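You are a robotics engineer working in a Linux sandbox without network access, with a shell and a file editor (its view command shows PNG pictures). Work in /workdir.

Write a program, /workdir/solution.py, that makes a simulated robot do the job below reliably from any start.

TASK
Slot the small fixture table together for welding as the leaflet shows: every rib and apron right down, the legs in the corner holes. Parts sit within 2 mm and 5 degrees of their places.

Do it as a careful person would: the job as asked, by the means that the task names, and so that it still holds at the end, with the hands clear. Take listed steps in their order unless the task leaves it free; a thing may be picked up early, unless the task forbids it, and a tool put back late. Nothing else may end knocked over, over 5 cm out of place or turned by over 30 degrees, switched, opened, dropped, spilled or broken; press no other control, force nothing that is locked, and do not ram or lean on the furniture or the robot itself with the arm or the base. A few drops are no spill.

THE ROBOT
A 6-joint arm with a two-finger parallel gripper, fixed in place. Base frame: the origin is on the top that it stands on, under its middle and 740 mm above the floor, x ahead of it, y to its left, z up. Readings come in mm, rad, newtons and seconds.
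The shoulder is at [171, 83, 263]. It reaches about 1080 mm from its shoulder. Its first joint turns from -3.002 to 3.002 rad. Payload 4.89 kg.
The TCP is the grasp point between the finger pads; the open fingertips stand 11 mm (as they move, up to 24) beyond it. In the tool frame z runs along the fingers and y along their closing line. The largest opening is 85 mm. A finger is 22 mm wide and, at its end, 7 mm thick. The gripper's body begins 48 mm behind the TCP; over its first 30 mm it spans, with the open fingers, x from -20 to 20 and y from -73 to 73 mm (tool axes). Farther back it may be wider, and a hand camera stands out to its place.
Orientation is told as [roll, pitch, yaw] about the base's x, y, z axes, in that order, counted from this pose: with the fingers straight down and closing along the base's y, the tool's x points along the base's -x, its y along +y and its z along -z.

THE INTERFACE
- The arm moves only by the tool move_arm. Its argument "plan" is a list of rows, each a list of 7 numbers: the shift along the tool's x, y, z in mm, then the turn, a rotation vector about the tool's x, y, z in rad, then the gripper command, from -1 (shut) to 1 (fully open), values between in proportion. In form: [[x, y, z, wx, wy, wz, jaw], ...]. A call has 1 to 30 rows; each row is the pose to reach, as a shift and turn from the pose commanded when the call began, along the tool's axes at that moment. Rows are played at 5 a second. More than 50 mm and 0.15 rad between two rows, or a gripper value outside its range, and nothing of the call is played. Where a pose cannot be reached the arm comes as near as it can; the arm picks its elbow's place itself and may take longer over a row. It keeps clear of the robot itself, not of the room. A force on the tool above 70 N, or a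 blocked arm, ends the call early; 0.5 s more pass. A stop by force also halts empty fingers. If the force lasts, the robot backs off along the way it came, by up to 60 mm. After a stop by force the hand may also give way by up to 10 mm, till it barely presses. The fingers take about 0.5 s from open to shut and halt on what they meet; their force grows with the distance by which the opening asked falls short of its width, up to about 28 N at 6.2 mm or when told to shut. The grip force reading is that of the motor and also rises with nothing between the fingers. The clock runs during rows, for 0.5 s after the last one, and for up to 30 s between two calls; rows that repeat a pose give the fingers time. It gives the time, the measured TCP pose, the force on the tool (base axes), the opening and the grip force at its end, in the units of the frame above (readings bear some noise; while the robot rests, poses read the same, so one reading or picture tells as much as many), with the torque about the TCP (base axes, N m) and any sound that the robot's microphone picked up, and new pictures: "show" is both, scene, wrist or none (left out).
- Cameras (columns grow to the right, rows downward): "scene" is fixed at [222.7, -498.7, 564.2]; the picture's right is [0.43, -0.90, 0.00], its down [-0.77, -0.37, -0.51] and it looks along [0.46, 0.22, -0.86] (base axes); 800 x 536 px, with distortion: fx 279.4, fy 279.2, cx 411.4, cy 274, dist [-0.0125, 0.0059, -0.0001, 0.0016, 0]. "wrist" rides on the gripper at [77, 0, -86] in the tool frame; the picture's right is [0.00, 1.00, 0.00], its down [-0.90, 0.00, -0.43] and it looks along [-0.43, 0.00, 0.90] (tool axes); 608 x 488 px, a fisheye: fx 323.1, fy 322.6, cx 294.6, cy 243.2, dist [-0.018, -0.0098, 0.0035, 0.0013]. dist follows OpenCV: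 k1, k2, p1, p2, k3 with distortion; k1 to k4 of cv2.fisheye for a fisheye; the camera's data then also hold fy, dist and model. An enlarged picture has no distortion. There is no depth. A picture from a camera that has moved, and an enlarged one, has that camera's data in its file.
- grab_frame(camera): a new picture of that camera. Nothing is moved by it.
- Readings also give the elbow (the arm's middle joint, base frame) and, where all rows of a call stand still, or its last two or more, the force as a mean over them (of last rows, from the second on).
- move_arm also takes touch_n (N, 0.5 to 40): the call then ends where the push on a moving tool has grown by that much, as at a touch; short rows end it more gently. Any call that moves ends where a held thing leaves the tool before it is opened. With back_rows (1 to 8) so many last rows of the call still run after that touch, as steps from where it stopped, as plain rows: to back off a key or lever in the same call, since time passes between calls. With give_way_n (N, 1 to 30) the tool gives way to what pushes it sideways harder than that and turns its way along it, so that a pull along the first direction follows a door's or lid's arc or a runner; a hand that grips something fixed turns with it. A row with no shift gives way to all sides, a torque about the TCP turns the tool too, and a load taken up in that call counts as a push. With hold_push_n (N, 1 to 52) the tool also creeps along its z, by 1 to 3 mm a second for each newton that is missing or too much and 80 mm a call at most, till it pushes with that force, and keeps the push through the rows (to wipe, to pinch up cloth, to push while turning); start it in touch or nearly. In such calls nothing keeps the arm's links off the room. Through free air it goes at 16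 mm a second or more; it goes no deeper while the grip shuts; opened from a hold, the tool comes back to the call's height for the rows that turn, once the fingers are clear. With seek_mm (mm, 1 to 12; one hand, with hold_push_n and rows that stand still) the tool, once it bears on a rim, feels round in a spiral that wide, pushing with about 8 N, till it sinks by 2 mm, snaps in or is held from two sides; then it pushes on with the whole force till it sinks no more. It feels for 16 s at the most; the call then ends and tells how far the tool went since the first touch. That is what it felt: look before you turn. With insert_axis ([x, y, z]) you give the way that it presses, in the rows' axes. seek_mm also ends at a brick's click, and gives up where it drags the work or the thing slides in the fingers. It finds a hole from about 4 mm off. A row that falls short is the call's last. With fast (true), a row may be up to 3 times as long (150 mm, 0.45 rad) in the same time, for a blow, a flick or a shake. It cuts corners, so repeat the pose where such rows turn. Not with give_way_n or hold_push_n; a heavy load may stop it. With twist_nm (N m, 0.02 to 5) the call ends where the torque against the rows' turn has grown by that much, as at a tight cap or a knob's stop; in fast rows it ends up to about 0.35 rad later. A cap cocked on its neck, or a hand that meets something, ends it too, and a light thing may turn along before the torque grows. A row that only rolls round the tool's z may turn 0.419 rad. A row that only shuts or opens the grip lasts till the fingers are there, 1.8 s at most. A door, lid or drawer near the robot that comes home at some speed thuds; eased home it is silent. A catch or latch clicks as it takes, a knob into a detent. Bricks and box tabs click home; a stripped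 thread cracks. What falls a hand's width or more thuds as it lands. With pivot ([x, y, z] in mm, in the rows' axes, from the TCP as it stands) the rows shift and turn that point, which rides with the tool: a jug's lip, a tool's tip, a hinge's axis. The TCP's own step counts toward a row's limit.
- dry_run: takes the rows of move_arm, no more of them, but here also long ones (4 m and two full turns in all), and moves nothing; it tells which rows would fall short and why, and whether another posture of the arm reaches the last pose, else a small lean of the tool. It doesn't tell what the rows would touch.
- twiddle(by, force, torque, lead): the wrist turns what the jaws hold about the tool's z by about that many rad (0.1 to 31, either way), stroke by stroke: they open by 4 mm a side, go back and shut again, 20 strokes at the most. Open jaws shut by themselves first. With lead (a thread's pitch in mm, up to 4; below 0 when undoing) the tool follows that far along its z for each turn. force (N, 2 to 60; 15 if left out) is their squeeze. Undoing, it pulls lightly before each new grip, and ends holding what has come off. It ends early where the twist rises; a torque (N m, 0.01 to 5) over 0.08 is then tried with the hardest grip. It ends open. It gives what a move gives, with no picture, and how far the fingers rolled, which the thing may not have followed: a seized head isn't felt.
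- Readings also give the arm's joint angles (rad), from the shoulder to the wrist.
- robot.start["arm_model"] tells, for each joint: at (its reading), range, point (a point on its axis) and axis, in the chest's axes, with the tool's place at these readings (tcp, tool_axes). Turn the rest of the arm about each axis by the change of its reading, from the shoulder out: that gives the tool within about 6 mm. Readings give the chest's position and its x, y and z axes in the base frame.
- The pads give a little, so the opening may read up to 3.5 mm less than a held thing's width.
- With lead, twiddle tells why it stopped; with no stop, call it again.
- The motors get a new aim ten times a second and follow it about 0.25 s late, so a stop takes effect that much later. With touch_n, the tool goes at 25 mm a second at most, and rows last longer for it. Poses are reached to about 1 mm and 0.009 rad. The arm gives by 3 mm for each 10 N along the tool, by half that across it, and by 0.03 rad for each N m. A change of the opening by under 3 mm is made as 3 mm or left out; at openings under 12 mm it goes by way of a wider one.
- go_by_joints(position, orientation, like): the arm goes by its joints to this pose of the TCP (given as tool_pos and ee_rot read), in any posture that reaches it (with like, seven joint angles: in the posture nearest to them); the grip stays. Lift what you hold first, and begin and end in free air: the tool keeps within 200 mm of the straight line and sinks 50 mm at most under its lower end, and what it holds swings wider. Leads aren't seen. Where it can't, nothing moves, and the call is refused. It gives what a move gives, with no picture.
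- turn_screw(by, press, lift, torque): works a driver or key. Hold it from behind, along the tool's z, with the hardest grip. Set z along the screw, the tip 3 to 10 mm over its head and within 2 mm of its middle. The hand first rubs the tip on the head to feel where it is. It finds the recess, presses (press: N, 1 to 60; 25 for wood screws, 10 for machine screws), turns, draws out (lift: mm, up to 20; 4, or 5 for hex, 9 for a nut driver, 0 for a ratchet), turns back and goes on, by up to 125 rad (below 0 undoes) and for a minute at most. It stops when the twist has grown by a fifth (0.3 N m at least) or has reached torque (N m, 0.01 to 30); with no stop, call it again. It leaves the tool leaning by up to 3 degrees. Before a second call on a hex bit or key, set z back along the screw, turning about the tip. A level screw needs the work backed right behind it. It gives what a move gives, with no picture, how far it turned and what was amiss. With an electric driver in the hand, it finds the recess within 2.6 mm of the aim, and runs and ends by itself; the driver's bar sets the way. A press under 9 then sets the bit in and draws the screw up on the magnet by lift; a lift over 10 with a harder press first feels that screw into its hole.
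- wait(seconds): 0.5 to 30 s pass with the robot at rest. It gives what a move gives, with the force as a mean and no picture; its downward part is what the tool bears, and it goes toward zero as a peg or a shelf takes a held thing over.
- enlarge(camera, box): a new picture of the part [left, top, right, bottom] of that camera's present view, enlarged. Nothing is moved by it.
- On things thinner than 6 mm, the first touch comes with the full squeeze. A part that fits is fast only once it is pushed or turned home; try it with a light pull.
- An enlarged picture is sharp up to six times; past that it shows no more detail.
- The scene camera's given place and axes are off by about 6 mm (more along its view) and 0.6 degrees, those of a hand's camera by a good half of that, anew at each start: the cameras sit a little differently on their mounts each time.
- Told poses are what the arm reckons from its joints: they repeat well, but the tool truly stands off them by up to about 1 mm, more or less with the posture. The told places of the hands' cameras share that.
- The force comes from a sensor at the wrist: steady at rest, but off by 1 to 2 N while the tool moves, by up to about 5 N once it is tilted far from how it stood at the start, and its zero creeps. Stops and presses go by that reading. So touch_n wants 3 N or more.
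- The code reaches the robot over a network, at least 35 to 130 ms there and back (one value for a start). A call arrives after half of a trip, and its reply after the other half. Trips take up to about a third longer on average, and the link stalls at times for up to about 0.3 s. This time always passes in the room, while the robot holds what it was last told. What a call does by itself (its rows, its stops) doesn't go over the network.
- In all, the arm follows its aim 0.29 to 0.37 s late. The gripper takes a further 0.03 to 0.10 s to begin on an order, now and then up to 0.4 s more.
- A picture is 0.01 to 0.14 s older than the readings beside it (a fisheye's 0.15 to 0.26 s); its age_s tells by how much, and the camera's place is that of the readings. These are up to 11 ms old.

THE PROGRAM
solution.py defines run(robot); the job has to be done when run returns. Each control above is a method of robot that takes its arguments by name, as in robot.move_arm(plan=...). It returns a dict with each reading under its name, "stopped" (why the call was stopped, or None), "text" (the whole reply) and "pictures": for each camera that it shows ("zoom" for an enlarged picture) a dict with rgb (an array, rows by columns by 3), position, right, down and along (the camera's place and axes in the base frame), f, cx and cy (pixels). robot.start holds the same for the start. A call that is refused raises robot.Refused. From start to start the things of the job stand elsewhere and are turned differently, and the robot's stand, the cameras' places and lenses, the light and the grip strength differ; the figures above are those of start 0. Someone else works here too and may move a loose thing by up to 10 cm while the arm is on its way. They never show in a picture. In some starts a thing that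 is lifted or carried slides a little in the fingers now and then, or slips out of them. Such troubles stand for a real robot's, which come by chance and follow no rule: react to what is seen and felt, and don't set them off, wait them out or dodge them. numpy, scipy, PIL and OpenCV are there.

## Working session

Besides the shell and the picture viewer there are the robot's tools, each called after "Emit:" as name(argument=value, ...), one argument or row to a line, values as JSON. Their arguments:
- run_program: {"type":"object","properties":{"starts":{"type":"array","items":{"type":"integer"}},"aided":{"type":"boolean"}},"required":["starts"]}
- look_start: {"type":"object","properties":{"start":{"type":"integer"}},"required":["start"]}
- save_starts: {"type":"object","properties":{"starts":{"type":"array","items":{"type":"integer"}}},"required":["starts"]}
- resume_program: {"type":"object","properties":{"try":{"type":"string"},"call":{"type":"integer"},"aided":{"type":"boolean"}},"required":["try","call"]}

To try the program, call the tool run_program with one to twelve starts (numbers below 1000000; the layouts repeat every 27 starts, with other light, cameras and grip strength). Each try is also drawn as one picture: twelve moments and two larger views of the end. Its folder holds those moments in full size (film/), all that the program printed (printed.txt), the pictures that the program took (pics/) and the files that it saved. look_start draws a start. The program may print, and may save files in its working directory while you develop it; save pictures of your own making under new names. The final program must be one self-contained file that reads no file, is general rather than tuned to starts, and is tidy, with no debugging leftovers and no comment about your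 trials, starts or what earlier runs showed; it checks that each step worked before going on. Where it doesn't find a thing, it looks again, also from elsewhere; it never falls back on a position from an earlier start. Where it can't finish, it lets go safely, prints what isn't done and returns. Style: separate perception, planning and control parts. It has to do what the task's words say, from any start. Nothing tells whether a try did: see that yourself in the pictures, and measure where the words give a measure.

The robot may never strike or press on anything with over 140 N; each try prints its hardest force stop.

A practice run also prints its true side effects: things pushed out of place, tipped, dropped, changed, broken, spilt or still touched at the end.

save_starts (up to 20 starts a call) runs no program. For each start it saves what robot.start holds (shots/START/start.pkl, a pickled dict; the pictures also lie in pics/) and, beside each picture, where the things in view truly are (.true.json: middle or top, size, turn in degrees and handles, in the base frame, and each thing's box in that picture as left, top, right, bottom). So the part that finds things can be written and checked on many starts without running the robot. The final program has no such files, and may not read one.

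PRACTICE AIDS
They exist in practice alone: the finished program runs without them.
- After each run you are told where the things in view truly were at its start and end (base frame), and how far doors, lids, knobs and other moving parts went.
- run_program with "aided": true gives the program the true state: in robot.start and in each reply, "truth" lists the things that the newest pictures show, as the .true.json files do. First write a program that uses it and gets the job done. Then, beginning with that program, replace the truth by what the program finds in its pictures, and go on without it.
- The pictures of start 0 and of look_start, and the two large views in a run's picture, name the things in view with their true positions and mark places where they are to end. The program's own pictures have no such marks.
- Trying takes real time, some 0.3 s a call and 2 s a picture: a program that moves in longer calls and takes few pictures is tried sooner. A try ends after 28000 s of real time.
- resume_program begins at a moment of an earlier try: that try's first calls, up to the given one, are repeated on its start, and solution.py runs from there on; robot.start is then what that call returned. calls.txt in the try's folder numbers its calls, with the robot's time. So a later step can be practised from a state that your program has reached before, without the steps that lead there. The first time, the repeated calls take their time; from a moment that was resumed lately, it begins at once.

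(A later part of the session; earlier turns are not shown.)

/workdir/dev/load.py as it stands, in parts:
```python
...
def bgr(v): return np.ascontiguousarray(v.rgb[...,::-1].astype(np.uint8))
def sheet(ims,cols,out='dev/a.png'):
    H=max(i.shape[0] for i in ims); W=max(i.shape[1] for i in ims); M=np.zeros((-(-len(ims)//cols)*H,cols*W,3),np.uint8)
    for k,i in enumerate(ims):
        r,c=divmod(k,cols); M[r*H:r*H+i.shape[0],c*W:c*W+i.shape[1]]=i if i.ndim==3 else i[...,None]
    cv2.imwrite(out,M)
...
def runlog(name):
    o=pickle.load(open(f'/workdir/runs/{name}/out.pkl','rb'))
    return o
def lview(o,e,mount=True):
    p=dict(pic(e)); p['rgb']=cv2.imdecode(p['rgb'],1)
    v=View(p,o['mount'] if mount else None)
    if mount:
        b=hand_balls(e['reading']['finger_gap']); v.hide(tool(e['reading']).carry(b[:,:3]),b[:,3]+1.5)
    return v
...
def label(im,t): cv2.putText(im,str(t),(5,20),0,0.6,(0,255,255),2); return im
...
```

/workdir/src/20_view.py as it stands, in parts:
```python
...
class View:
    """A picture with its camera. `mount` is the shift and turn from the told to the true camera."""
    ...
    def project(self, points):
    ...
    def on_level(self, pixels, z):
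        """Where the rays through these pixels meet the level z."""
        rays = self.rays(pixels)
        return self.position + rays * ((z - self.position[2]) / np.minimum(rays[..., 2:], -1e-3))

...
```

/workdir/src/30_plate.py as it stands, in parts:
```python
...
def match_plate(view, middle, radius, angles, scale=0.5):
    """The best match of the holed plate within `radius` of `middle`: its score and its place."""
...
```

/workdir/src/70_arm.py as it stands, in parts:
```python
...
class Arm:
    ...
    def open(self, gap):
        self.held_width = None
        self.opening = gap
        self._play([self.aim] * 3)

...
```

Emit:
run_program(
  starts=[27,29,31,34,35,37,38,39,40,41,44,46],
  aided=true,
)

```text
start 27: the program ran to its end; ended at 1293 s after 507 calls; force stops 0; side effects: none; picture: runs/014_start27/film.png
truly, at the start (base frame, mm): long rib middle [354.0, -710.0, 27.0], turned 90.0 degrees; long apron middle [318.0, -710.0, 27.0], turned 90.0 degrees; long apron middle [282.0, -710.0, 27.0], turned 90.0 degrees; long rib middle [246.0, -710.0, 27.0], turned 90.0 degrees; cross rib middle [330.0, -182.0, 27.0], turned -180.0 degrees; end apron middle [330.0, -146.0, 27.0], turned -180.0 degrees; cross rib middle [330.0, -110.0, 27.0], turned -180.0 degrees; cross rib middle [330.0, -74.0, 27.0], turned -180.0 degrees; end apron middle [330.0, -38.0, 27.0], turned -180.0 degrees; table leg middle [494.0, -833.0, 41.0], turned 165.0 degrees; table leg middle [440.0, -735.0, 46.0], turned 90.0 degrees; table leg middle [392.0, -692.0, 41.0], turned 143.0 degrees; table leg middle [508.0, -610.0, 41.0], turned -175.0 degrees
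truly, at the end (base frame, mm): long rib middle [355.0, -400.0, 23.0], turned 90.0 degrees; long apron middle [405.0, -400.0, 23.0], turned 90.0 degrees; long apron middle [255.0, -400.0, 23.0], turned 90.0 degrees; long rib middle [305.0, -400.0, 23.0], turned 90.0 degrees; cross rib middle [330.0, -350.0, 23.0], turned -180.0 degrees; end apron middle [330.0, -300.0, 23.0], turned 0.0 degrees; cross rib middle [330.0, -450.0, 23.0], turned 0.0 degrees; cross rib middle [330.0, -400.0, 23.0], turned 0.0 degrees; end apron middle [330.0, -500.0, 23.0], turned 180.0 degrees; table leg middle [280.0, -475.0, 41.0], turned 150.0 degrees; table leg middle [380.0, -325.0, 41.0], turned 110.0 degrees; table leg middle [280.0, -325.0, 41.0], turned -157.0 degrees; table leg middle [380.0, -475.0, 41.0], turned -175.0 degrees; fixture table leaflet middle [34.0, -418.0, 133.0], turned 74.0 degrees
Setback: the held thing slipped in or out of the fingers.
Setback: the held thing slipped in or out of the fingers.
Setback: the held thing slipped in or out of the fingers.
The table is slotted together.

start 29: the program ran to its end; ended at 77 s after 32 calls; force stops 0; side effects: none; picture: runs/014_start29/film.png
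truly, at the start (base frame, mm): long rib middle [354.0, -710.0, 27.0], turned 90.0 degrees; long apron middle [318.0, -710.0, 27.0], turned 90.0 degrees; long apron middle [282.0, -710.0, 27.0], turned 90.0 degrees; long rib middle [246.0, -710.0, 27.0], turned 90.0 degrees; cross rib middle [330.0, -182.0, 27.0], turned -180.0 degrees; end apron middle [330.0, -146.0, 27.0], turned -180.0 degrees; cross rib middle [330.0, -110.0, 27.0], turned -180.0 degrees; cross rib middle [330.0, -74.0, 27.0], turned -180.0 degrees; end apron middle [330.0, -38.0, 27.0], turned -180.0 degrees; table leg middle [485.0, -861.0, 41.0], turned -60.0 degrees; table leg middle [440.0, -735.0, 46.0], turned 90.0 degrees; table leg middle [510.0, -766.0, 41.0], turned -168.0 degrees; table leg middle [465.0, -574.0, 41.0], turned -48.0 degrees; fixture table leaflet middle [55.0, -451.0, 133.0], turned 102.0 degrees
truly, at the end (base frame, mm): long rib middle [354.0, -710.0, 27.0], turned 90.0 degrees; long apron middle [318.0, -710.0, 27.0], turned 90.0 degrees; long apron middle [282.0, -710.0, 27.0], turned 90.0 degrees; long rib middle [246.0, -710.0, 27.0], turned 90.0 degrees; cross rib middle [330.0, -182.0, 27.0], turned -180.0 degrees; end apron middle [330.0, -146.0, 27.0], turned -180.0 degrees; cross rib middle [330.0, -110.0, 27.0], turned -180.0 degrees; cross rib middle [330.0, -74.0, 27.0], turned -180.0 degrees; end apron middle [330.0, -38.0, 27.0], turned -180.0 degrees; table leg middle [485.0, -861.0, 41.0], turned -60.0 degrees; table leg middle [440.0, -735.0, 46.0], turned 90.0 degrees; table leg middle [510.0, -766.0, 41.0], turned -168.0 degrees; table leg middle [465.0, -574.0, 41.0], turned -48.0 degrees
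Setback: the arm did not get where it was sent.
Setback: the arm did not get where it was sent.
Not done: long rib at (0, -25), long rib at (0, 25), long apron at (0, -75), long apron at (0, 75), cross rib at (0, 0), cross rib at (-50, 0), cross rib at (50, 0), end apron at (-100, 0), end apron at (100, 0), leg at (-75, -50), leg at (-75, 50), leg at (75, -50), leg at (75, 50).

start 31: the program ran to its end; ended at 5 s after 5 calls; force stops 0; side effects: none; picture: runs/014_start31/film.png
truly, at the start (base frame, mm): long rib middle [354.0, -810.0, 27.0], turned 90.0 degrees; long apron middle [318.0, -810.0, 27.0], turned 90.0 degrees; long apron middle [282.0, -810.0, 27.0], turned 90.0 degrees; long rib middle [246.0, -810.0, 27.0], turned 90.0 degrees; cross rib middle [330.0, -282.0, 27.0], turned -180.0 degrees; end apron middle [330.0, -246.0, 27.0], turned -180.0 degrees; cross rib middle [330.0, -210.0, 27.0], turned -180.0 degrees; cross rib middle [330.0, -174.0, 27.0], turned -180.0 degrees; end apron middle [330.0, -138.0, 27.0], turned -180.0 degrees; table leg middle [411.0, -949.0, 41.0], turned 96.0 degrees; table leg middle [408.0, -838.0, 41.0], turned 21.0 degrees; table leg middle [466.0, -672.0, 41.0], turned 153.0 degrees; fixture table leaflet middle [41.0, -507.0, 133.0], turned 86.0 degrees
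truly, at the end (base frame, mm): long rib middle [354.0, -810.0, 27.0], turned 90.0 degrees; long apron middle [318.0, -810.0, 27.0], turned 90.0 degrees; long apron middle [282.0, -810.0, 27.0], turned 90.0 degrees; long rib middle [246.0, -810.0, 27.0], turned 90.0 degrees; cross rib middle [330.0, -282.0, 27.0], turned -180.0 degrees; end apron middle [330.0, -246.0, 27.0], turned -180.0 degrees; cross rib middle [330.0, -210.0, 27.0], turned -180.0 degrees; cross rib middle [330.0, -174.0, 27.0], turned -180.0 degrees; end apron middle [330.0, -138.0, 27.0], turned -180.0 degrees; table leg middle [411.0, -949.0, 41.0], turned 96.0 degrees; table leg middle [408.0, -838.0, 41.0], turned 21.0 degrees; table leg middle [466.0, -672.0, 41.0], turned 153.0 degrees; fixture table leaflet middle [41.0, -507.0, 133.0], turned 86.0 degrees
Setback: the arm did not get where it was sent.
Setback: the arm did not get where it was sent.
Not done: long rib at (0, -25), long rib at (0, 25), long apron at (0, -75), long apron at (0, 75), cross rib at (0, 0), cross rib at (-50, 0), cross rib at (50, 0), end apron at (-100, 0), end apron at (100, 0), leg at (-75, -50), leg at (-75, 50), leg at (75, -50), leg at (75, 50).

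start 34: the program ran to its end; ended at 986 s after 355 calls; force stops 0; side effects: none; picture: runs/014_start34/film.png
truly, at the start (base frame, mm): long rib middle [354.0, -760.0, 27.0], turned 90.0 degrees; long apron middle [318.0, -760.0, 27.0], turned 90.0 degrees; long apron middle [282.0, -760.0, 27.0], turned 90.0 degrees; long rib middle [246.0, -760.0, 27.0], turned 90.0 degrees; cross rib middle [330.0, -232.0, 27.0], turned 180.0 degrees; end apron middle [330.0, -196.0, 27.0], turned 180.0 degrees; cross rib middle [330.0, -160.0, 27.0], turned 180.0 degrees; cross rib middle [330.0, -124.0, 27.0], turned 180.0 degrees; end apron middle [330.0, -88.0, 27.0], turned 180.0 degrees; table leg middle [497.0, -924.0, 41.0], turned -78.0 degrees; table leg middle [509.0, -836.0, 41.0], turned -144.0 degrees; table leg middle [511.0, -698.0, 41.0], turned -138.0 degrees; table leg middle [468.0, -522.0, 41.0], turned -26.0 degrees
truly, at the end (base frame, mm): long rib middle [355.0, -450.0, 23.0], turned 90.0 degrees; long apron middle [405.0, -450.0, 23.0], turned 90.0 degrees; long apron middle [257.0, -658.0, 21.0], turned 90.0 degrees; long rib middle [305.0, -450.0, 23.0], turned 90.0 degrees; cross rib middle [330.0, -232.0, 27.0], turned 180.0 degrees; end apron middle [330.0, -196.0, 27.0], turned 180.0 degrees; cross rib middle [330.0, -160.0, 27.0], turned 180.0 degrees; cross rib middle [330.0, -124.0, 27.0], turned 180.0 degrees; end apron middle [330.0, -88.0, 27.0], turned 180.0 degrees; table leg middle [497.0, -924.0, 41.0], turned -78.0 degrees; table leg middle [509.0, -836.0, 41.0], turned -144.0 degrees; table leg middle [511.0, -698.0, 41.0], turned -138.0 degrees; table leg middle [468.0, -522.0, 41.0], turned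 -26.0 degrees; fixture table leaflet middle [12.0, -508.0, 133.0], turned 94.0 degrees
Setback: the held thing slipped in or out of the fingers.
Setback: the held thing slipped in or out of the fingers.
Setback: the long apron cannot be grasped where it is.
Setback: the long apron cannot be grasped where it is.
Setback: the long apron cannot be grasped where it is.
Setback: the long apron cannot be grasped where it is.
Setback: the long apron cannot be grasped where it is.
Setback: the long apron cannot be grasped where it is.
Setback: the long apron cannot be grasped where it is.
Setback: the long apron cannot be grasped where it is.
Setback: the long apron cannot be grasped where it is.
Not done: long apron at (0, 75), cross rib at (0, 0), cross rib at (-50, 0), cross rib at (50, 0), end apron at (-100, 0), end apron at (100, 0), leg at (-75, -50), leg at (-75, 50), leg at (75, -50), leg at (75, 50).

start 35: the program ran to its end; ended at 30 s after 11 calls; force stops 0; side effects: none; picture: runs/014_start35/film.png
truly, at the start (base frame, mm): long rib middle [354.0, -810.0, 27.0], turned 90.0 degrees; long apron middle [318.0, -810.0, 27.0], turned 90.0 degrees; long apron middle [282.0, -810.0, 27.0], turned 90.0 degrees; long rib middle [246.0, -810.0, 27.0], turned 90.0 degrees; cross rib middle [330.0, -282.0, 27.0], turned -180.0 degrees; end apron middle [330.0, -246.0, 27.0], turned -180.0 degrees; cross rib middle [330.0, -210.0, 27.0], turned -180.0 degrees; cross rib middle [330.0, -174.0, 27.0], turned -180.0 degrees; end apron middle [330.0, -138.0, 27.0], turned -180.0 degrees; table leg middle [440.0, -885.0, 46.0], turned 90.0 degrees; table leg middle [504.0, -868.0, 41.0], turned -146.0 degrees; table leg middle [405.0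, -775.0, 41.0], turned -145.0 degrees; table leg middle [462.0, -580.0, 41.0], turned 57.0 degrees; fixture table leaflet middle [20.0, -591.0, 133.0], turned 105.0 degrees
truly, at the end (base frame, mm): long rib middle [354.0, -810.0, 27.0], turned 90.0 degrees; long apron middle [318.0, -810.0, 27.0], turned 90.0 degrees; long apron middle [282.0, -810.0, 27.0], turned 90.0 degrees; long rib middle [246.0, -810.0, 27.0], turned 90.0 degrees; cross rib middle [330.0, -282.0, 27.0], turned -180.0 degrees; end apron middle [330.0, -246.0, 27.0], turned -180.0 degrees; cross rib middle [330.0, -210.0, 27.0], turned -180.0 degrees; cross rib middle [330.0, -174.0, 27.0], turned -180.0 degrees; end apron middle [330.0, -138.0, 27.0], turned -180.0 degrees; table leg middle [440.0, -885.0, 46.0], turned 90.0 degrees; table leg middle [504.0, -868.0, 41.0], turned -146.0 degrees; table leg middle [405.0, -775.0, 41.0], turned -145.0 degrees; table leg middle [462.0, -580.0, 41.0], turned 57.0 degrees; fixture table leaflet middle [20.0, -591.0, 133.0], turned 105.0 degrees
Setback: the arm did not get where it was sent.
Setback: the arm did not get where it was sent.
Not done: long rib at (0, -25), long rib at (0, 25), long apron at (0, -75), long apron at (0, 75), cross rib at (0, 0), cross rib at (-50, 0), cross rib at (50, 0), end apron at (-100, 0), end apron at (100, 0), leg at (-75, -50), leg at (-75, 50), leg at (75, -50), leg at (75, 50).

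start 37: the program ran to its end; ended at 1133 s after 445 calls; force stops 0; side effects: none; picture: runs/014_start37/film.png
truly, at the start (base frame, mm): long rib middle [354.0, -810.0, 27.0], turned 90.0 degrees; long apron middle [318.0, -810.0, 27.0], turned 90.0 degrees; long apron middle [282.0, -810.0, 27.0], turned 90.0 degrees; long rib middle [246.0, -810.0, 27.0], turned 90.0 degrees; cross rib middle [330.0, -282.0, 27.0], turned -180.0 degrees; end apron middle [330.0, -246.0, 27.0], turned -180.0 degrees; cross rib middle [330.0, -210.0, 27.0], turned -180.0 degrees; cross rib middle [330.0, -174.0, 27.0], turned -180.0 degrees; end apron middle [330.0, -138.0, 27.0], turned -180.0 degrees; table leg middle [440.0, -885.0, 46.0], turned 90.0 degrees; table leg middle [501.0, -846.0, 41.0], turned 117.0 degrees; table leg middle [492.0, -599.0, 41.0], turned 100.0 degrees; table leg middle [485.0, -524.0, 41.0], turned 112.0 degrees
truly, at the end (base frame, mm): long rib middle [355.0, -500.0, 23.0], turned 90.0 degrees; long apron middle [405.0, -500.0, 23.0], turned 90.0 degrees; long apron middle [255.0, -500.0, 23.0], turned 90.0 degrees; long rib middle [305.0, -500.0, 23.0], turned 90.0 degrees; cross rib middle [330.0, -450.0, 23.0], turned -180.0 degrees; end apron middle [330.0, -400.0, 23.0], turned -180.0 degrees; cross rib middle [330.0, -550.0, 23.0], turned -180.0 degrees; cross rib middle [330.0, -500.0, 23.0], turned 0.0 degrees; end apron middle [330.0, -600.0, 23.0], turned -180.0 degrees; table leg middle [380.0, -425.0, 41.0], turned 98.0 degrees; table leg middle [280.0, -425.0, 41.0], turned 104.0 degrees; table leg middle [380.0, -575.0, 41.0], turned 93.0 degrees; table leg middle [280.0, -575.0, 41.0], turned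 90.0 degrees; fixture table leaflet middle [63.0, -591.0, 133.0], turned 79.0 degrees
Setback: the arm did not get where it was sent.
Setback: the held thing slipped in or out of the fingers.
Setback: the held thing slipped in or out of the fingers.
The table is slotted together.

start 38: the program ran to its end; ended at 1171 s after 433 calls; force stops 0; side effects: none; picture: runs/014_start38/film.png
truly, at the start (base frame, mm): long rib middle [354.0, -710.0, 27.0], turned 90.0 degrees; long apron middle [318.0, -710.0, 27.0], turned 90.0 degrees; long apron middle [282.0, -710.0, 27.0], turned 90.0 degrees; long rib middle [246.0, -710.0, 27.0], turned 90.0 degrees; cross rib middle [330.0, -182.0, 27.0], turned 180.0 degrees; end apron middle [330.0, -146.0, 27.0], turned 180.0 degrees; cross rib middle [330.0, -110.0, 27.0], turned 180.0 degrees; cross rib middle [330.0, -74.0, 27.0], turned 180.0 degrees; end apron middle [330.0, -38.0, 27.0], turned 180.0 degrees; table leg middle [449.0, -867.0, 41.0], turned 145.0 degrees; table leg middle [389.0, -673.0, 41.0], turned 12.0 degrees; table leg middle [529.0, -654.0, 41.0], turned -59.0 degrees; table leg middle [432.0, -569.0, 41.0], turned 92.0 degrees
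truly, at the end (base frame, mm): long rib middle [355.0, -400.0, 23.0], turned 90.0 degrees; long apron middle [405.0, -400.0, 23.0], turned 90.0 degrees; long apron middle [255.0, -400.0, 23.0], turned 90.0 degrees; long rib middle [305.0, -400.0, 23.0], turned 90.0 degrees; cross rib middle [330.0, -182.0, 27.0], turned 180.0 degrees; end apron middle [330.0, -146.0, 27.0], turned -180.0 degrees; cross rib middle [330.0, -110.0, 27.0], turned -180.0 degrees; cross rib middle [325.0, -116.0, 52.0], turned -156.0 degrees; end apron middle [330.0, -38.0, 27.0], turned 180.0 degrees; table leg middle [449.0, -867.0, 41.0], turned 145.0 degrees; table leg middle [389.0, -673.0, 41.0], turned 12.0 degrees; table leg middle [529.0, -654.0, 41.0], turned -59.0 degrees; table leg middle [432.0, -569.0, 41.0], turned 92.0 degrees; fixture table leaflet middle [46.0, -479.0, 133.0], turned 89.0 degrees
Setback: the held thing slipped in or out of the fingers.
Setback: a long rib is not down in its place.
Setback: the long rib is not in the hand as it was grasped.
Setback: the held thing slipped in or out of the fingers.
Setback: the held thing slipped in or out of the fingers.
Setback: the cross rib cannot be grasped where it is.
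Setback: the cross rib cannot be grasped where it is.
Setback: the cross rib cannot be grasped where it is.
Setback: the cross rib cannot be grasped where it is.
Setback: the cross rib cannot be grasped where it is.
Setback: the cross rib cannot be grasped where it is.
Setback: the cross rib cannot be grasped where it is.
Setback: the cross rib cannot be grasped where it is.
Setback: the cross rib cannot be grasped where it is.
Not done: cross rib at (0, 0), cross rib at (-50, 0), cross rib at (50, 0), end apron at (-100, 0), end apron at (100, 0), leg at (-75, -50), leg at (-75, 50), leg at (75, -50), leg at (75, 50).

start 39: the program ran to its end; ended at 72 s after 32 calls; force stops 0; side effects: none; picture: runs/014_start39/film.png
truly, at the start (base frame, mm): long rib middle [354.0, -810.0, 27.0], turned 90.0 degrees; long apron middle [318.0, -810.0, 27.0], turned 90.0 degrees; long apron middle [282.0, -810.0, 27.0], turned 90.0 degrees; long rib middle [246.0, -810.0, 27.0], turned 90.0 degrees; cross rib middle [330.0, -282.0, 27.0], turned -180.0 degrees; end apron middle [330.0, -246.0, 27.0], turned -180.0 degrees; cross rib middle [330.0, -210.0, 27.0], turned -180.0 degrees; cross rib middle [330.0, -174.0, 27.0], turned -180.0 degrees; end apron middle [330.0, -138.0, 27.0], turned -180.0 degrees; table leg middle [509.0, -899.0, 41.0], turned -89.0 degrees; table leg middle [516.0, -815.0, 41.0], turned 136.0 degrees; table leg middle [385.0, -803.0, 41.0], turned 89.0 degrees; table leg middle [451.0, -670.0, 41.0], turned 152.0 degrees; fixture table leaflet middle [25.0, -494.0, 133.0], turned 98.0 degrees
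truly, at the end (base frame, mm): long rib middle [354.0, -810.0, 27.0], turned 90.0 degrees; long apron middle [318.0, -810.0, 27.0], turned 90.0 degrees; long apron middle [282.0, -810.0, 27.0], turned 90.0 degrees; long rib middle [246.0, -810.0, 27.0], turned 90.0 degrees; cross rib middle [330.0, -282.0, 27.0], turned -180.0 degrees; end apron middle [330.0, -246.0, 27.0], turned -180.0 degrees; cross rib middle [330.0, -210.0, 27.0], turned -180.0 degrees; cross rib middle [330.0, -174.0, 27.0], turned -180.0 degrees; end apron middle [330.0, -138.0, 27.0], turned -180.0 degrees; table leg middle [509.0, -899.0, 41.0], turned -89.0 degrees; table leg middle [516.0, -815.0, 41.0], turned 136.0 degrees; table leg middle [385.0, -803.0, 41.0], turned 89.0 degrees; table leg middle [451.0, -670.0, 41.0], turned 152.0 degrees
Setback: the arm did not get where it was sent.
Setback: the arm did not get where it was sent.
Not done: long rib at (0, -25), long rib at (0, 25), long apron at (0, -75), long apron at (0, 75), cross rib at (0, 0), cross rib at (-50, 0), cross rib at (50, 0), end apron at (-100, 0), end apron at (100, 0), leg at (-75, -50), leg at (-75, 50), leg at (75, -50), leg at (75, 50).

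start 40: the program ran to its end; ended at 71 s after 31 calls; force stops 0; side effects: none; picture: runs/014_start40/film.png
truly, at the start (base frame, mm): long rib middle [354.0, -810.0, 27.0], turned 90.0 degrees; long apron middle [318.0, -810.0, 27.0], turned 90.0 degrees; long apron middle [282.0, -810.0, 27.0], turned 90.0 degrees; long rib middle [246.0, -810.0, 27.0], turned 90.0 degrees; cross rib middle [330.0, -282.0, 27.0], turned -180.0 degrees; end apron middle [330.0, -246.0, 27.0], turned -180.0 degrees; cross rib middle [330.0, -210.0, 27.0], turned -180.0 degrees; cross rib middle [330.0, -174.0, 27.0], turned -180.0 degrees; end apron middle [330.0, -138.0, 27.0], turned -180.0 degrees; table leg middle [499.0, -902.0, 41.0], turned -30.0 degrees; table leg middle [521.0, -760.0, 41.0], turned 168.0 degrees; table leg middle [472.0, -805.0, 41.0], turned -79.0 degrees; table leg middle [384.0, -660.0, 41.0], turned -81.0 degrees
truly, at the end (base frame, mm): long rib middle [354.0, -810.0, 27.0], turned 90.0 degrees; long apron middle [318.0, -810.0, 27.0], turned 90.0 degrees; long apron middle [282.0, -810.0, 27.0], turned 90.0 degrees; long rib middle [246.0, -810.0, 27.0], turned 90.0 degrees; cross rib middle [330.0, -282.0, 27.0], turned -180.0 degrees; end apron middle [330.0, -246.0, 27.0], turned -180.0 degrees; cross rib middle [330.0, -210.0, 27.0], turned -180.0 degrees; cross rib middle [330.0, -174.0, 27.0], turned -180.0 degrees; end apron middle [330.0, -138.0, 27.0], turned -180.0 degrees; table leg middle [499.0, -902.0, 41.0], turned -30.0 degrees; table leg middle [521.0, -760.0, 41.0], turned 168.0 degrees; table leg middle [472.0, -805.0, 41.0], turned -79.0 degrees; table leg middle [384.0, -660.0, 41.0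], turned -81.0 degrees
Setback: the arm did not get where it was sent.
Setback: the arm did not get where it was sent.
Not done: long rib at (0, -25), long rib at (0, 25), long apron at (0, -75), long apron at (0, 75), cross rib at (0, 0), cross rib at (-50, 0), cross rib at (50, 0), end apron at (-100, 0), end apron at (100, 0), leg at (-75, -50), leg at (-75, 50), leg at (75, -50), leg at (75, 50).

start 41: the program ran to its end; ended at 828 s after 290 calls; force stops 0; side effects: none; picture: runs/014_start41/film.png
truly, at the start (base frame, mm): long rib middle [354.0, -810.0, 27.0], turned 90.0 degrees; long apron middle [318.0, -810.0, 27.0], turned 90.0 degrees; long apron middle [282.0, -810.0, 27.0], turned 90.0 degrees; long rib middle [246.0, -810.0, 27.0], turned 90.0 degrees; cross rib middle [330.0, -282.0, 27.0], turned -180.0 degrees; end apron middle [330.0, -246.0, 27.0], turned -180.0 degrees; cross rib middle [330.0, -210.0, 27.0], turned -180.0 degrees; cross rib middle [330.0, -174.0, 27.0], turned -180.0 degrees; end apron middle [330.0, -138.0, 27.0], turned -180.0 degrees; table leg middle [389.0, -943.0, 41.0], turned -15.0 degrees; table leg middle [398.0, -883.0, 41.0], turned -124.0 degrees; table leg middle [387.0, -751.0, 41.0], turned 112.0 degrees; table leg middle [506.0, -594.0, 41.0], turned 176.0 degrees
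truly, at the end (base frame, mm): long rib middle [364.0, -810.0, 26.0], turned 90.0 degrees; long apron middle [318.0, -810.0, 27.0], turned 90.0 degrees; long apron middle [282.0, -810.0, 27.0], turned 90.0 degrees; long rib middle [246.0, -810.0, 27.0], turned 90.0 degrees; cross rib middle [330.0, -282.0, 27.0], turned -180.0 degrees; end apron middle [330.0, -246.0, 27.0], turned -180.0 degrees; cross rib middle [330.0, -210.0, 27.0], turned -180.0 degrees; cross rib middle [330.0, -174.0, 27.0], turned -180.0 degrees; end apron middle [330.0, -138.0, 27.0], turned -180.0 degrees; table leg middle [389.0, -943.0, 41.0], turned -15.0 degrees; table leg middle [434.0, -885.0, 23.0], turned -90.0 degrees; table leg middle [435.0, -750.0, 23.0], turned 91.0 degrees; table leg middle [506.0, -594.0, 41.0], turned 176.0 degrees
Setback: the held thing slipped in or out of the fingers.
Setback: the long rib cannot be grasped where it is.
Setback: the long rib cannot be grasped where it is.
Setback: the long rib cannot be grasped where it is.
Setback: the long rib cannot be grasped where it is.
Setback: the long rib cannot be grasped where it is.
Setback: the long rib cannot be grasped where it is.
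Setback: the long rib cannot be grasped where it is.
Setback: the long rib cannot be grasped where it is.
Setback: the long rib cannot be grasped where it is.
Not done: long rib at (0, -25), long rib at (0, 25), long apron at (0, -75), long apron at (0, 75), cross rib at (0, 0), cross rib at (-50, 0), cross rib at (50, 0), end apron at (-100, 0), end apron at (100, 0), leg at (-75, -50), leg at (-75, 50), leg at (75, -50), leg at (75, 50).

start 44: the program ran to its end; ended at 840 s after 294 calls; force stops 0; side effects: none; picture: runs/014_start44/film.png
truly, at the start (base frame, mm): long rib middle [354.0, -710.0, 27.0], turned 90.0 degrees; long apron middle [318.0, -710.0, 27.0], turned 90.0 degrees; long apron middle [282.0, -710.0, 27.0], turned 90.0 degrees; long rib middle [246.0, -710.0, 27.0], turned 90.0 degrees; cross rib middle [330.0, -182.0, 27.0], turned 180.0 degrees; end apron middle [330.0, -146.0, 27.0], turned 180.0 degrees; cross rib middle [330.0, -110.0, 27.0], turned 180.0 degrees; cross rib middle [330.0, -74.0, 27.0], turned 180.0 degrees; end apron middle [330.0, -38.0, 27.0], turned 180.0 degrees; table leg middle [460.0, -846.0, 41.0], turned 110.0 degrees; table leg middle [505.0, -778.0, 41.0], turned -116.0 degrees; table leg middle [480.0, -575.0, 41.0], turned -176.0 degrees; table leg middle [384.0, -622.0, 41.0], turned -179.0 degrees; fixture table leaflet middle [4.0, -473.0, 133.0], turned 94.0 degrees
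truly, at the end (base frame, mm): long rib middle [355.0, -400.0, 23.0], turned 90.0 degrees; long apron middle [304.0, -687.0, 31.0], turned 90.0 degrees; long apron middle [281.0, -710.0, 28.0], turned 90.0 degrees; long rib middle [305.0, -400.0, 23.0], turned 90.0 degrees; cross rib middle [330.0, -182.0, 27.0], turned 180.0 degrees; end apron middle [330.0, -146.0, 27.0], turned 180.0 degrees; cross rib middle [330.0, -110.0, 27.0], turned 180.0 degrees; cross rib middle [330.0, -74.0, 27.0], turned 180.0 degrees; end apron middle [330.0, -38.0, 27.0], turned 180.0 degrees; table leg middle [460.0, -846.0, 41.0], turned 110.0 degrees; table leg middle [505.0, -778.0, 41.0], turned -116.0 degrees; table leg middle [480.0, -575.0, 41.0], turned -176.0 degrees; table leg middle [384.0, -622.0, 41.0], turned -179.0 degrees
Setback: the held thing slipped in or out of the fingers.
Setback: the long apron cannot be grasped where it is.
Setback: the long apron cannot be grasped where it is.
Setback: the long apron cannot be grasped where it is.
Setback: the long apron cannot be grasped where it is.
Setback: the long apron cannot be grasped where it is.
Setback: the long apron cannot be grasped where it is.
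Setback: the long apron cannot be grasped where it is.
Setback: the long apron cannot be grasped where it is.
Setback: the long apron cannot be grasped where it is.
Not done: long apron at (0, -75), long apron at (0, 75), cross rib at (0, 0), cross rib at (-50, 0), cross rib at (50, 0), end apron at (-100, 0), end apron at (100, 0), leg at (-75, -50), leg at (-75, 50), leg at (75, -50), leg at (75, 50).

start 46: the program ran to its end; ended at 759 s after 262 calls; force stops 0; side effects: none; picture: runs/014_start46/film.png
truly, at the start (base frame, mm): long rib middle [304.0, -860.0, 27.0], turned 90.0 degrees; long apron middle [268.0, -860.0, 27.0], turned 90.0 degrees; long apron middle [232.0, -860.0, 27.0], turned 90.0 degrees; long rib middle [196.0, -860.0, 27.0], turned 90.0 degrees; cross rib middle [280.0, -332.0, 27.0], turned -180.0 degrees; end apron middle [280.0, -296.0, 27.0], turned -180.0 degrees; cross rib middle [280.0, -260.0, 27.0], turned -180.0 degrees; cross rib middle [280.0, -224.0, 27.0], turned -180.0 degrees; end apron middle [280.0, -188.0, 27.0], turned -180.0 degrees; table leg middle [480.0, -830.0, 41.0], turned 171.0 degrees; table leg middle [464.0, -770.0, 41.0], turned 97.0 degrees; table leg middle [390.0, -835.0, 46.0], turned 90.0 degrees; table leg middle [433.0, -702.0, 41.0], turned 96.0 degrees; fixture table leaflet middle [-43.0, -572.0, 133.0], turned 74.0 degrees
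truly, at the end (base frame, mm): long rib middle [289.0, -640.0, 13.0], turned 90.0 degrees; long apron middle [268.0, -860.0, 27.0], turned 90.0 degrees; long apron middle [232.0, -860.0, 27.0], turned 90.0 degrees; long rib middle [196.0, -860.0, 27.0], turned 90.0 degrees; cross rib middle [280.0, -332.0, 27.0], turned -180.0 degrees; end apron middle [280.0, -296.0, 27.0], turned -180.0 degrees; cross rib middle [280.0, -260.0, 27.0], turned -180.0 degrees; cross rib middle [280.0, -224.0, 27.0], turned -180.0 degrees; end apron middle [280.0, -188.0, 27.0], turned -180.0 degrees; table leg middle [480.0, -830.0, 41.0], turned 171.0 degrees; table leg middle [464.0, -770.0, 41.0], turned 97.0 degrees; table leg middle [390.0, -835.0, 46.0], turned 90.0 degrees; table leg middle [433.0, -702.0, 41.0], turned 96.0 degrees
Setback: the held thing slipped in or out of the fingers.
Setback: the held thing slipped in or out of the fingers.
Setback: the held thing slipped in or out of the fingers.
Setback: the long rib cannot be grasped where it is.
Setback: the long rib cannot be grasped where it is.
Setback: the long rib cannot be grasped where it is.
Setback: the long rib cannot be grasped where it is.
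Setback: the long rib cannot be grasped where it is.
Setback: the long rib cannot be grasped where it is.
Setback: the long rib cannot be grasped where it is.
Not done: long rib at (0, -25), long rib at (0, 25), long apron at (0, -75), long apron at (0, 75), cross rib at (0, 0), cross rib at (-50, 0), cross rib at (50, 0), end apron at (-100, 0), end apron at (100, 0), leg at (-75, -50), leg at (-75, 50), leg at (75, -50), leg at (75, 50).
```

```bash
cd /workdir; python - <<'E'
exec(open('dev/load.py').read())
import re
for s in (29,31,35,37,39,40):
    o=runlog(f'014_start{s}'); k=0
    for i,e in enumerate(o['log']):
        m=re.search(r'out of reach.*',e['text'])
        if m and k<2:
            k+=1; p=o['log'][i-1]['reading']
            print(s,e['n'],e['tag'],len(e['kw']['plan']),p['tool_pos'],p['joint angles'],'->',e['reading']['tool_pos'],e['reading']['ee_rot'],e['reading']['joint angles'],m.group(0)[47:150])
E
```

```text
29 15 get_bearings/find_plate 30 [627.8, 158.1, 370.2] [0.148, 0.321, 0.0, 1.375, 1.539, 1.827, -1.007] -> [264.4, 270.6, 370.3] [-0.03, 0.176, 1.646] [0.642, -0.353, 0.0, 2.042, 1.621, 1.735, -1.002]  row 16 (row 16: the arm would meet the robot's body; short by 30.0 mm and 0.07 rad)
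29 16 let_go/let_go 14 [264.4, 270.6, 370.3] [0.642, -0.353, 0.0, 2.042, 1.621, 1.735, -1.002] -> [264.5, 270.6, 372.7] [-0.03, 0.175, 1.646] [0.641, -0.353, 0.0, 2.035, 1.613, 1.735, -1.002]  row 4 (row 4: the arm would meet the robot's body; short by 6.0 mm and 0.0 rad)
31 1 get_bearings/find_plate 7 [-217.5, -744.8, 237.7] [-2.096, 0.784, 0.0, 1.004, 1.791, 1.573, -2.098] -> [-217.5, -744.7, 237.7] [-0.001, 0.001, 0.002] [-2.096, 0.784, 0.0, 1.004, 1.791, 1.573, -2.098]  row 2 (row 2: the arm would meet the robot's body; short by 18.0 mm and 0.0 rad)
31 2 let_go/let_go 14 [-217.5, -744.7, 237.7] [-2.096, 0.784, 0.0, 1.004, 1.791, 1.573, -2.098] -> [-217.5, -744.8, 237.7] [-0.001, 0.001, 0.002] [-2.096, 0.784, 0.0, 1.004, 1.791, 1.573, -2.098]  row 3 (row 3: the arm would meet the robot's body; short by 5.0 mm and 0.0 rad)
35 5 get_bearings/find_plate 30 [93.2, -468.5, 369.7] [-1.801, -0.089, 0.0, 1.852, 1.768, 1.548, -1.67] -> [80.9, -418.5, 370.1] [-0.004, -0.03, -0.227] [-1.864, -0.218, 0.0, 1.958, 1.742, 1.541, -1.637]  row 29 (row 29: the arm would meet the robot's body; short by 5.0 mm and 0.017 rad)
35 6 let_go/let_go 14 [80.9, -418.5, 370.1] [-1.864, -0.218, 0.0, 1.958, 1.742, 1.541, -1.637] -> [80.8, -418.7, 373.4] [-0.004, -0.03, -0.227] [-1.864, -0.22, 0.0, 1.951, 1.733, 1.541, -1.637]  row 4 (row 4: the arm would meet the robot's body; short by 5.0 mm and 0.0 rad)
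39 15 get_bearings/find_plate 30 [620.2, -181.7, 370.2] [-0.438, 0.321, 0.0, 1.375, 1.538, 1.827, -1.002] -> [265.7, 250.6, 370.3] [-0.037, 0.171, 1.583] [0.586, -0.4, 0.0, 2.072, 1.611, 1.735, -0.993]  row 20 (row 20: the arm would meet the robot's body; short by 23.0 mm and 0.07 rad)
39 16 let_go/let_go 14 [265.7, 250.6, 370.3] [0.586, -0.4, 0.0, 2.072, 1.611, 1.735, -0.993] -> [266.2, 252.0, 378.1] [-0.037, 0.169, 1.581] [0.588, -0.396, 0.0, 2.051, 1.592, 1.731, -0.991]  row 5 (row 5: the arm would meet the robot's body; short by 5.0 mm and 0.0 rad)
40 14 get_bearings/find_plate 30 [635.6, -128.9, 370.0] [-0.344, 0.323, 0.0, 1.372, 1.536, 1.827, -1.005] -> [264.4, 246.6, 369.4] [-0.04, 0.166, 1.574] [0.578, -0.414, 0.0, 2.082, 1.613, 1.731, -0.995]  row 19 (row 19: the arm would meet the robot's body; short by 12.0 mm and 0.035 rad)
40 15 let_go/let_go 14 [264.4, 246.6, 369.4] [0.578, -0.414, 0.0, 2.082, 1.613, 1.731, -0.995] -> [264.7, 248.5, 377.1] [-0.038, 0.164, 1.572] [0.578, -0.41, 0.0, 2.061, 1.593, 1.728, -0.993]  row 5 (row 5: the arm would meet the robot's body; short by 4.0 mm and 0.0 rad)
```

```bash
cd /workdir; python - <<'E'
exec(open('dev/load.py').read())
for s in range(30):
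    st=pickle.load(open(f'shots/{s}/start.pkl','rb')); p=st['pictures']['scene']; print(s,np.round(st['tool_pos']),np.round(st['joint angles'],2)[[0,1,3]],'cam',np.round(p['position']),np.round(p['along'],2),end=' |\n' if s%2 else ' | ')
ims=[]
for s in (29,39,40):
    o=runlog(f'014_start{s}')
    for e in [e for e in o['log'] if e['call']=='grab_frame'][:2]:
        v=lview(o,e,False); below=v.on_level(v.centre,6); sc,pl=match_plate(v,below,400,np.radians(np.arange(0,180,6)),0.25); sc2,pl2=match_plate(v,pl.centre,16,pl.yaw+np.radians(np.arange(-6,6.1,1)))
        print(s,e['reading']['tool_pos'],'%.2f %.2f'%(sc,sc2),pl2.centre); ims.append(label(bgr(v),s))
for s in (31,35):
    for f in sorted(glob.glob(f'runs/014_start{s}/film/*'))[-2:]: print(f)
    ims.append(cv2.resize(cv2.imread(f'runs/014_start{s}/film.png')[600:,:640],(608,380)))
sheet([cv2.resize(i,None,fx=.7,fy=.7) for i in ims],4)
E
```

```text
0 [ 495. -360.  307.] [-0.93  0.19  1.72] cam [ 223. -499.  564.] [ 0.46  0.22 -0.86] | 1 [ 104. -559.  239.] [-1.73  0.25  1.84] cam [398. 495. 566.] [-0.37 -0.79 -0.5 ] |
2 [ 210. -597.  308.] [-1.55  0.3   1.57] cam [403. 496. 566.] [ 0.48 -0.7  -0.53] | 3 [ 497. -232.  322.] [-0.76  0.01  1.88] cam [401. 496. 566.] [ 0.22 -0.78 -0.58] |
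4 [  24. -622.  282.] [-1.85  0.34  1.59] cam [ 398. -649.  724.] [-0.41  0.23 -0.88] | 5 [ 340. -348.  285.] [-1.2  -0.08  2.07] cam [ 222. -500.  564.] [ 0.31 -0.01 -0.95] |
6 [ 454. -334.  240.] [-0.96  0.15  1.96] cam [  52. -502.  724.] [ 0.39 -0.29 -0.88] | 7 [ 384. -518.  344.] [-1.23  0.27  1.52] cam [398. 495. 567.] [-0.43 -0.83 -0.35] |
8 [ 220. -524.  260.] [-1.52  0.19  1.85] cam [402. 496. 725.] [ 0.43 -0.64 -0.63] | 9 [ 518. -181.  268.] [-0.65  0.05  1.99] cam [398. 496. 566.] [-0.41 -0.66 -0.63] |
10 [ 343. -440.  292.] [-1.26  0.1   1.86] cam [  50. -648.  724.] [ 0.06  0.36 -0.93] | 11 [ 306. -427.  320.] [-1.32  0.01  1.89] cam [403. 646. 725.] [ 0.43 -0.61 -0.66] |
12 [  90. -638.  325.] [-1.74  0.35  1.47] cam [ 398. -650.  724.] [-0.31  0.1  -0.95] | 13 [ 327. -322.  301.] [-1.2  -0.17  2.1 ] cam [400. 494. 568.] [-0.09 -0.97 -0.23] |
14 [ 122. -456.  246.] [-1.73  0.    2.1 ] cam [398. 496. 565.] [-0.25 -0.71 -0.66] | 15 [ 507. -245.  242.] [-0.77  0.13  1.98] cam [  53. -500.  564.] [ 0.57  0.03 -0.82] |
16 [ 520. -378.  333.] [-0.92  0.24  1.59] cam [  53. -649.  724.] [ 0.55  0.19 -0.81] | 17 [ 418. -462.  278.] [-1.14  0.26  1.72] cam [ 222. -649.  564.] [ 0.26  0.25 -0.93] |
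18 [ 114. -595.  263.] [-1.71  0.3   1.7 ] cam [ 399. -501.  724.] [-0.15 -0.16 -0.98] | 19 [  34. -568.  296.] [-1.85  0.21  1.74] cam [  51. -648.  724.] [ 0.13  0.32 -0.94] |
20 [ -13. -490.  246.] [-1.99  0.09  2.01] cam [ 399. -499.  723.] [-0.11  0.14 -0.98] | 21 [ 396. -485.  312.] [-1.19  0.24  1.64] cam [397. 496. 566.] [-0.46 -0.66 -0.6 ] |
22 [ 336. -524.  274.] [-1.31  0.28  1.7 ] cam [399. 495. 567.] [-0.24 -0.87 -0.43] | 23 [ -38. -559.  338.] [-1.98  0.17  1.66] cam [ 399. -502.  724.] [-0.23 -0.25 -0.94] |
24 [ 414. -297.  243.] [-0.99  0.02  2.1 ] cam [  52. -650.  724.] [ 0.39  0.05 -0.92] | 25 [ 445. -440.  286.] [-1.08  0.25  1.7 ] cam [  52. -648.  724.] [ 0.34  0.27 -0.9 ] |
26 [ 125. -522.  327.] [-1.7   0.08  1.79] cam [ 399. -501.  724.] [-0.18 -0.1  -0.98] | 27 [ 544. -193.  270.] [-0.64  0.12  1.91] cam [401. 644. 568.] [ 0.16 -0.95 -0.26] |
28 [ 262. -460.  336.] [-1.43  0.02  1.84] cam [ 398. -650.  724.] [-0.35  0.01 -0.94] | 29 [ 284. -561.  312.] [-1.42  0.28  1.6 ] cam [397. 496. 566.] [-0.49 -0.64 -0.59] |
29 [342.2, 517.7, 370.0] 0.41 0.38 [240.0775 349.4205   6.    ]
29 [118.0, 587.2, 369.4] 0.47 0.46 [-88.6329 790.1993   6.    ]
39 [581.3, 275.8, 370.2] 0.46 0.45 [632.9499   7.2155   6.    ]
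39 [432.5, 456.6, 370.4] 0.48 0.46 [284.3952 253.9893   6.    ]
40 [553.5, 323.7, 369.1] 0.45 0.44 [635.6442   6.5028   6.    ]
40 [389.4, 490.5, 369.2] 0.49 0.47 [263.7889 252.2731   6.    ]
runs/014_start31/film/10_5s.png
runs/014_start31/film/11_5s.png
runs/014_start35/film/10_30s.png
runs/014_start35/film/11_30s.png
```

View /workdir/dev/a.png

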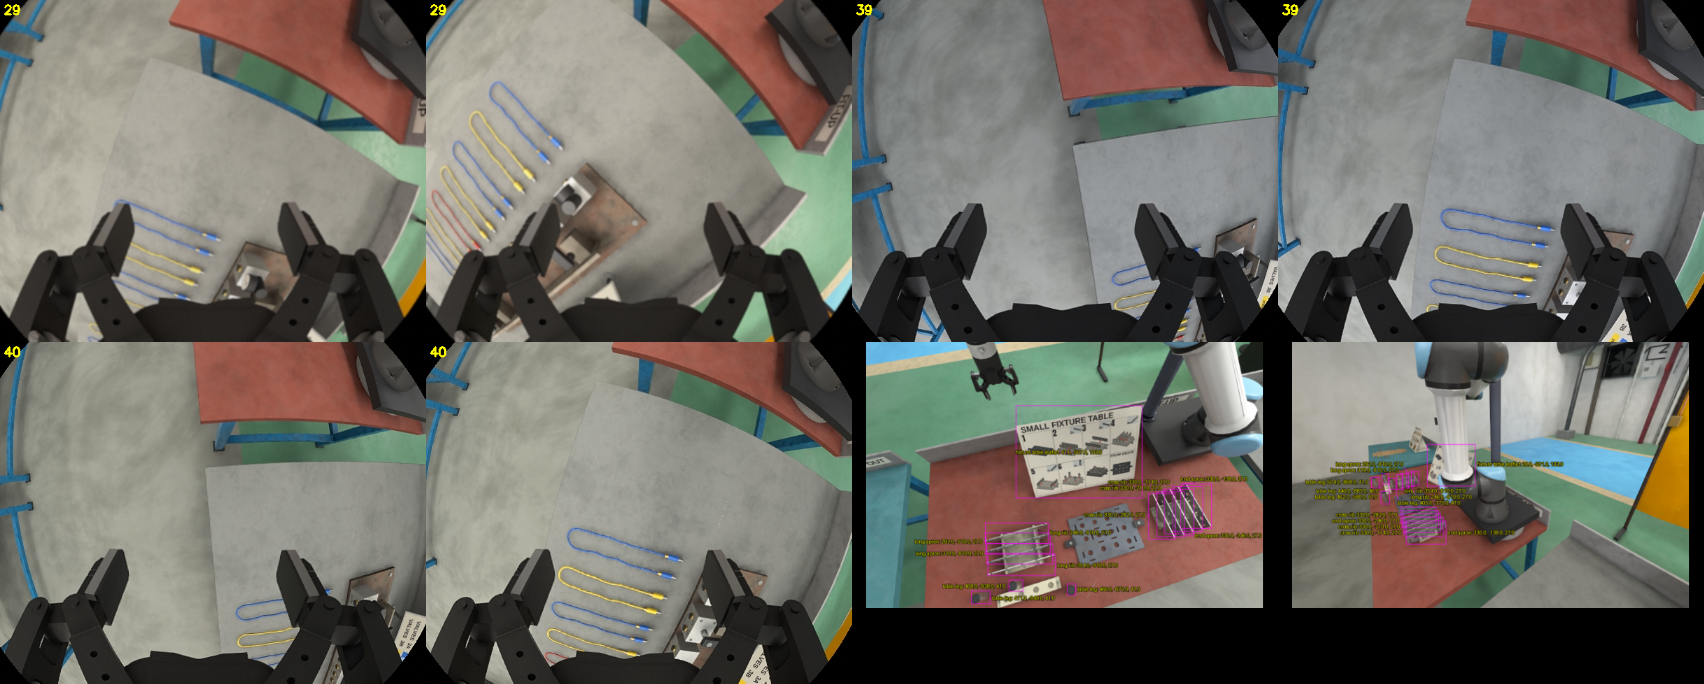

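```bash
cd /workdir; python - <<'E'
exec(open('dev/load.py').read())
ims=[]
for s in (4,8,13,20,27,12):
    st=pickle.load(open(f'shots/{s}/start.pkl','rb')); v=View(st['pictures']['scene']); im=bgr(v)
    for x in range(-300,101,100):
        for y in range(-300,301,100):
            p=v.project(np.array([x,y,0.])).astype(int); cv2.circle(im,tuple(p),2,(0,255,255),-1); cv2.putText(im,f'{x//100},{y//100}',tuple(p),0,.3,(0,255,0))
    ims.append(label(im,s))
sheet([cv2.resize(i,None,fx=.8,fy=.8) for i in ims],3)
E
```

```text
(no output)
```

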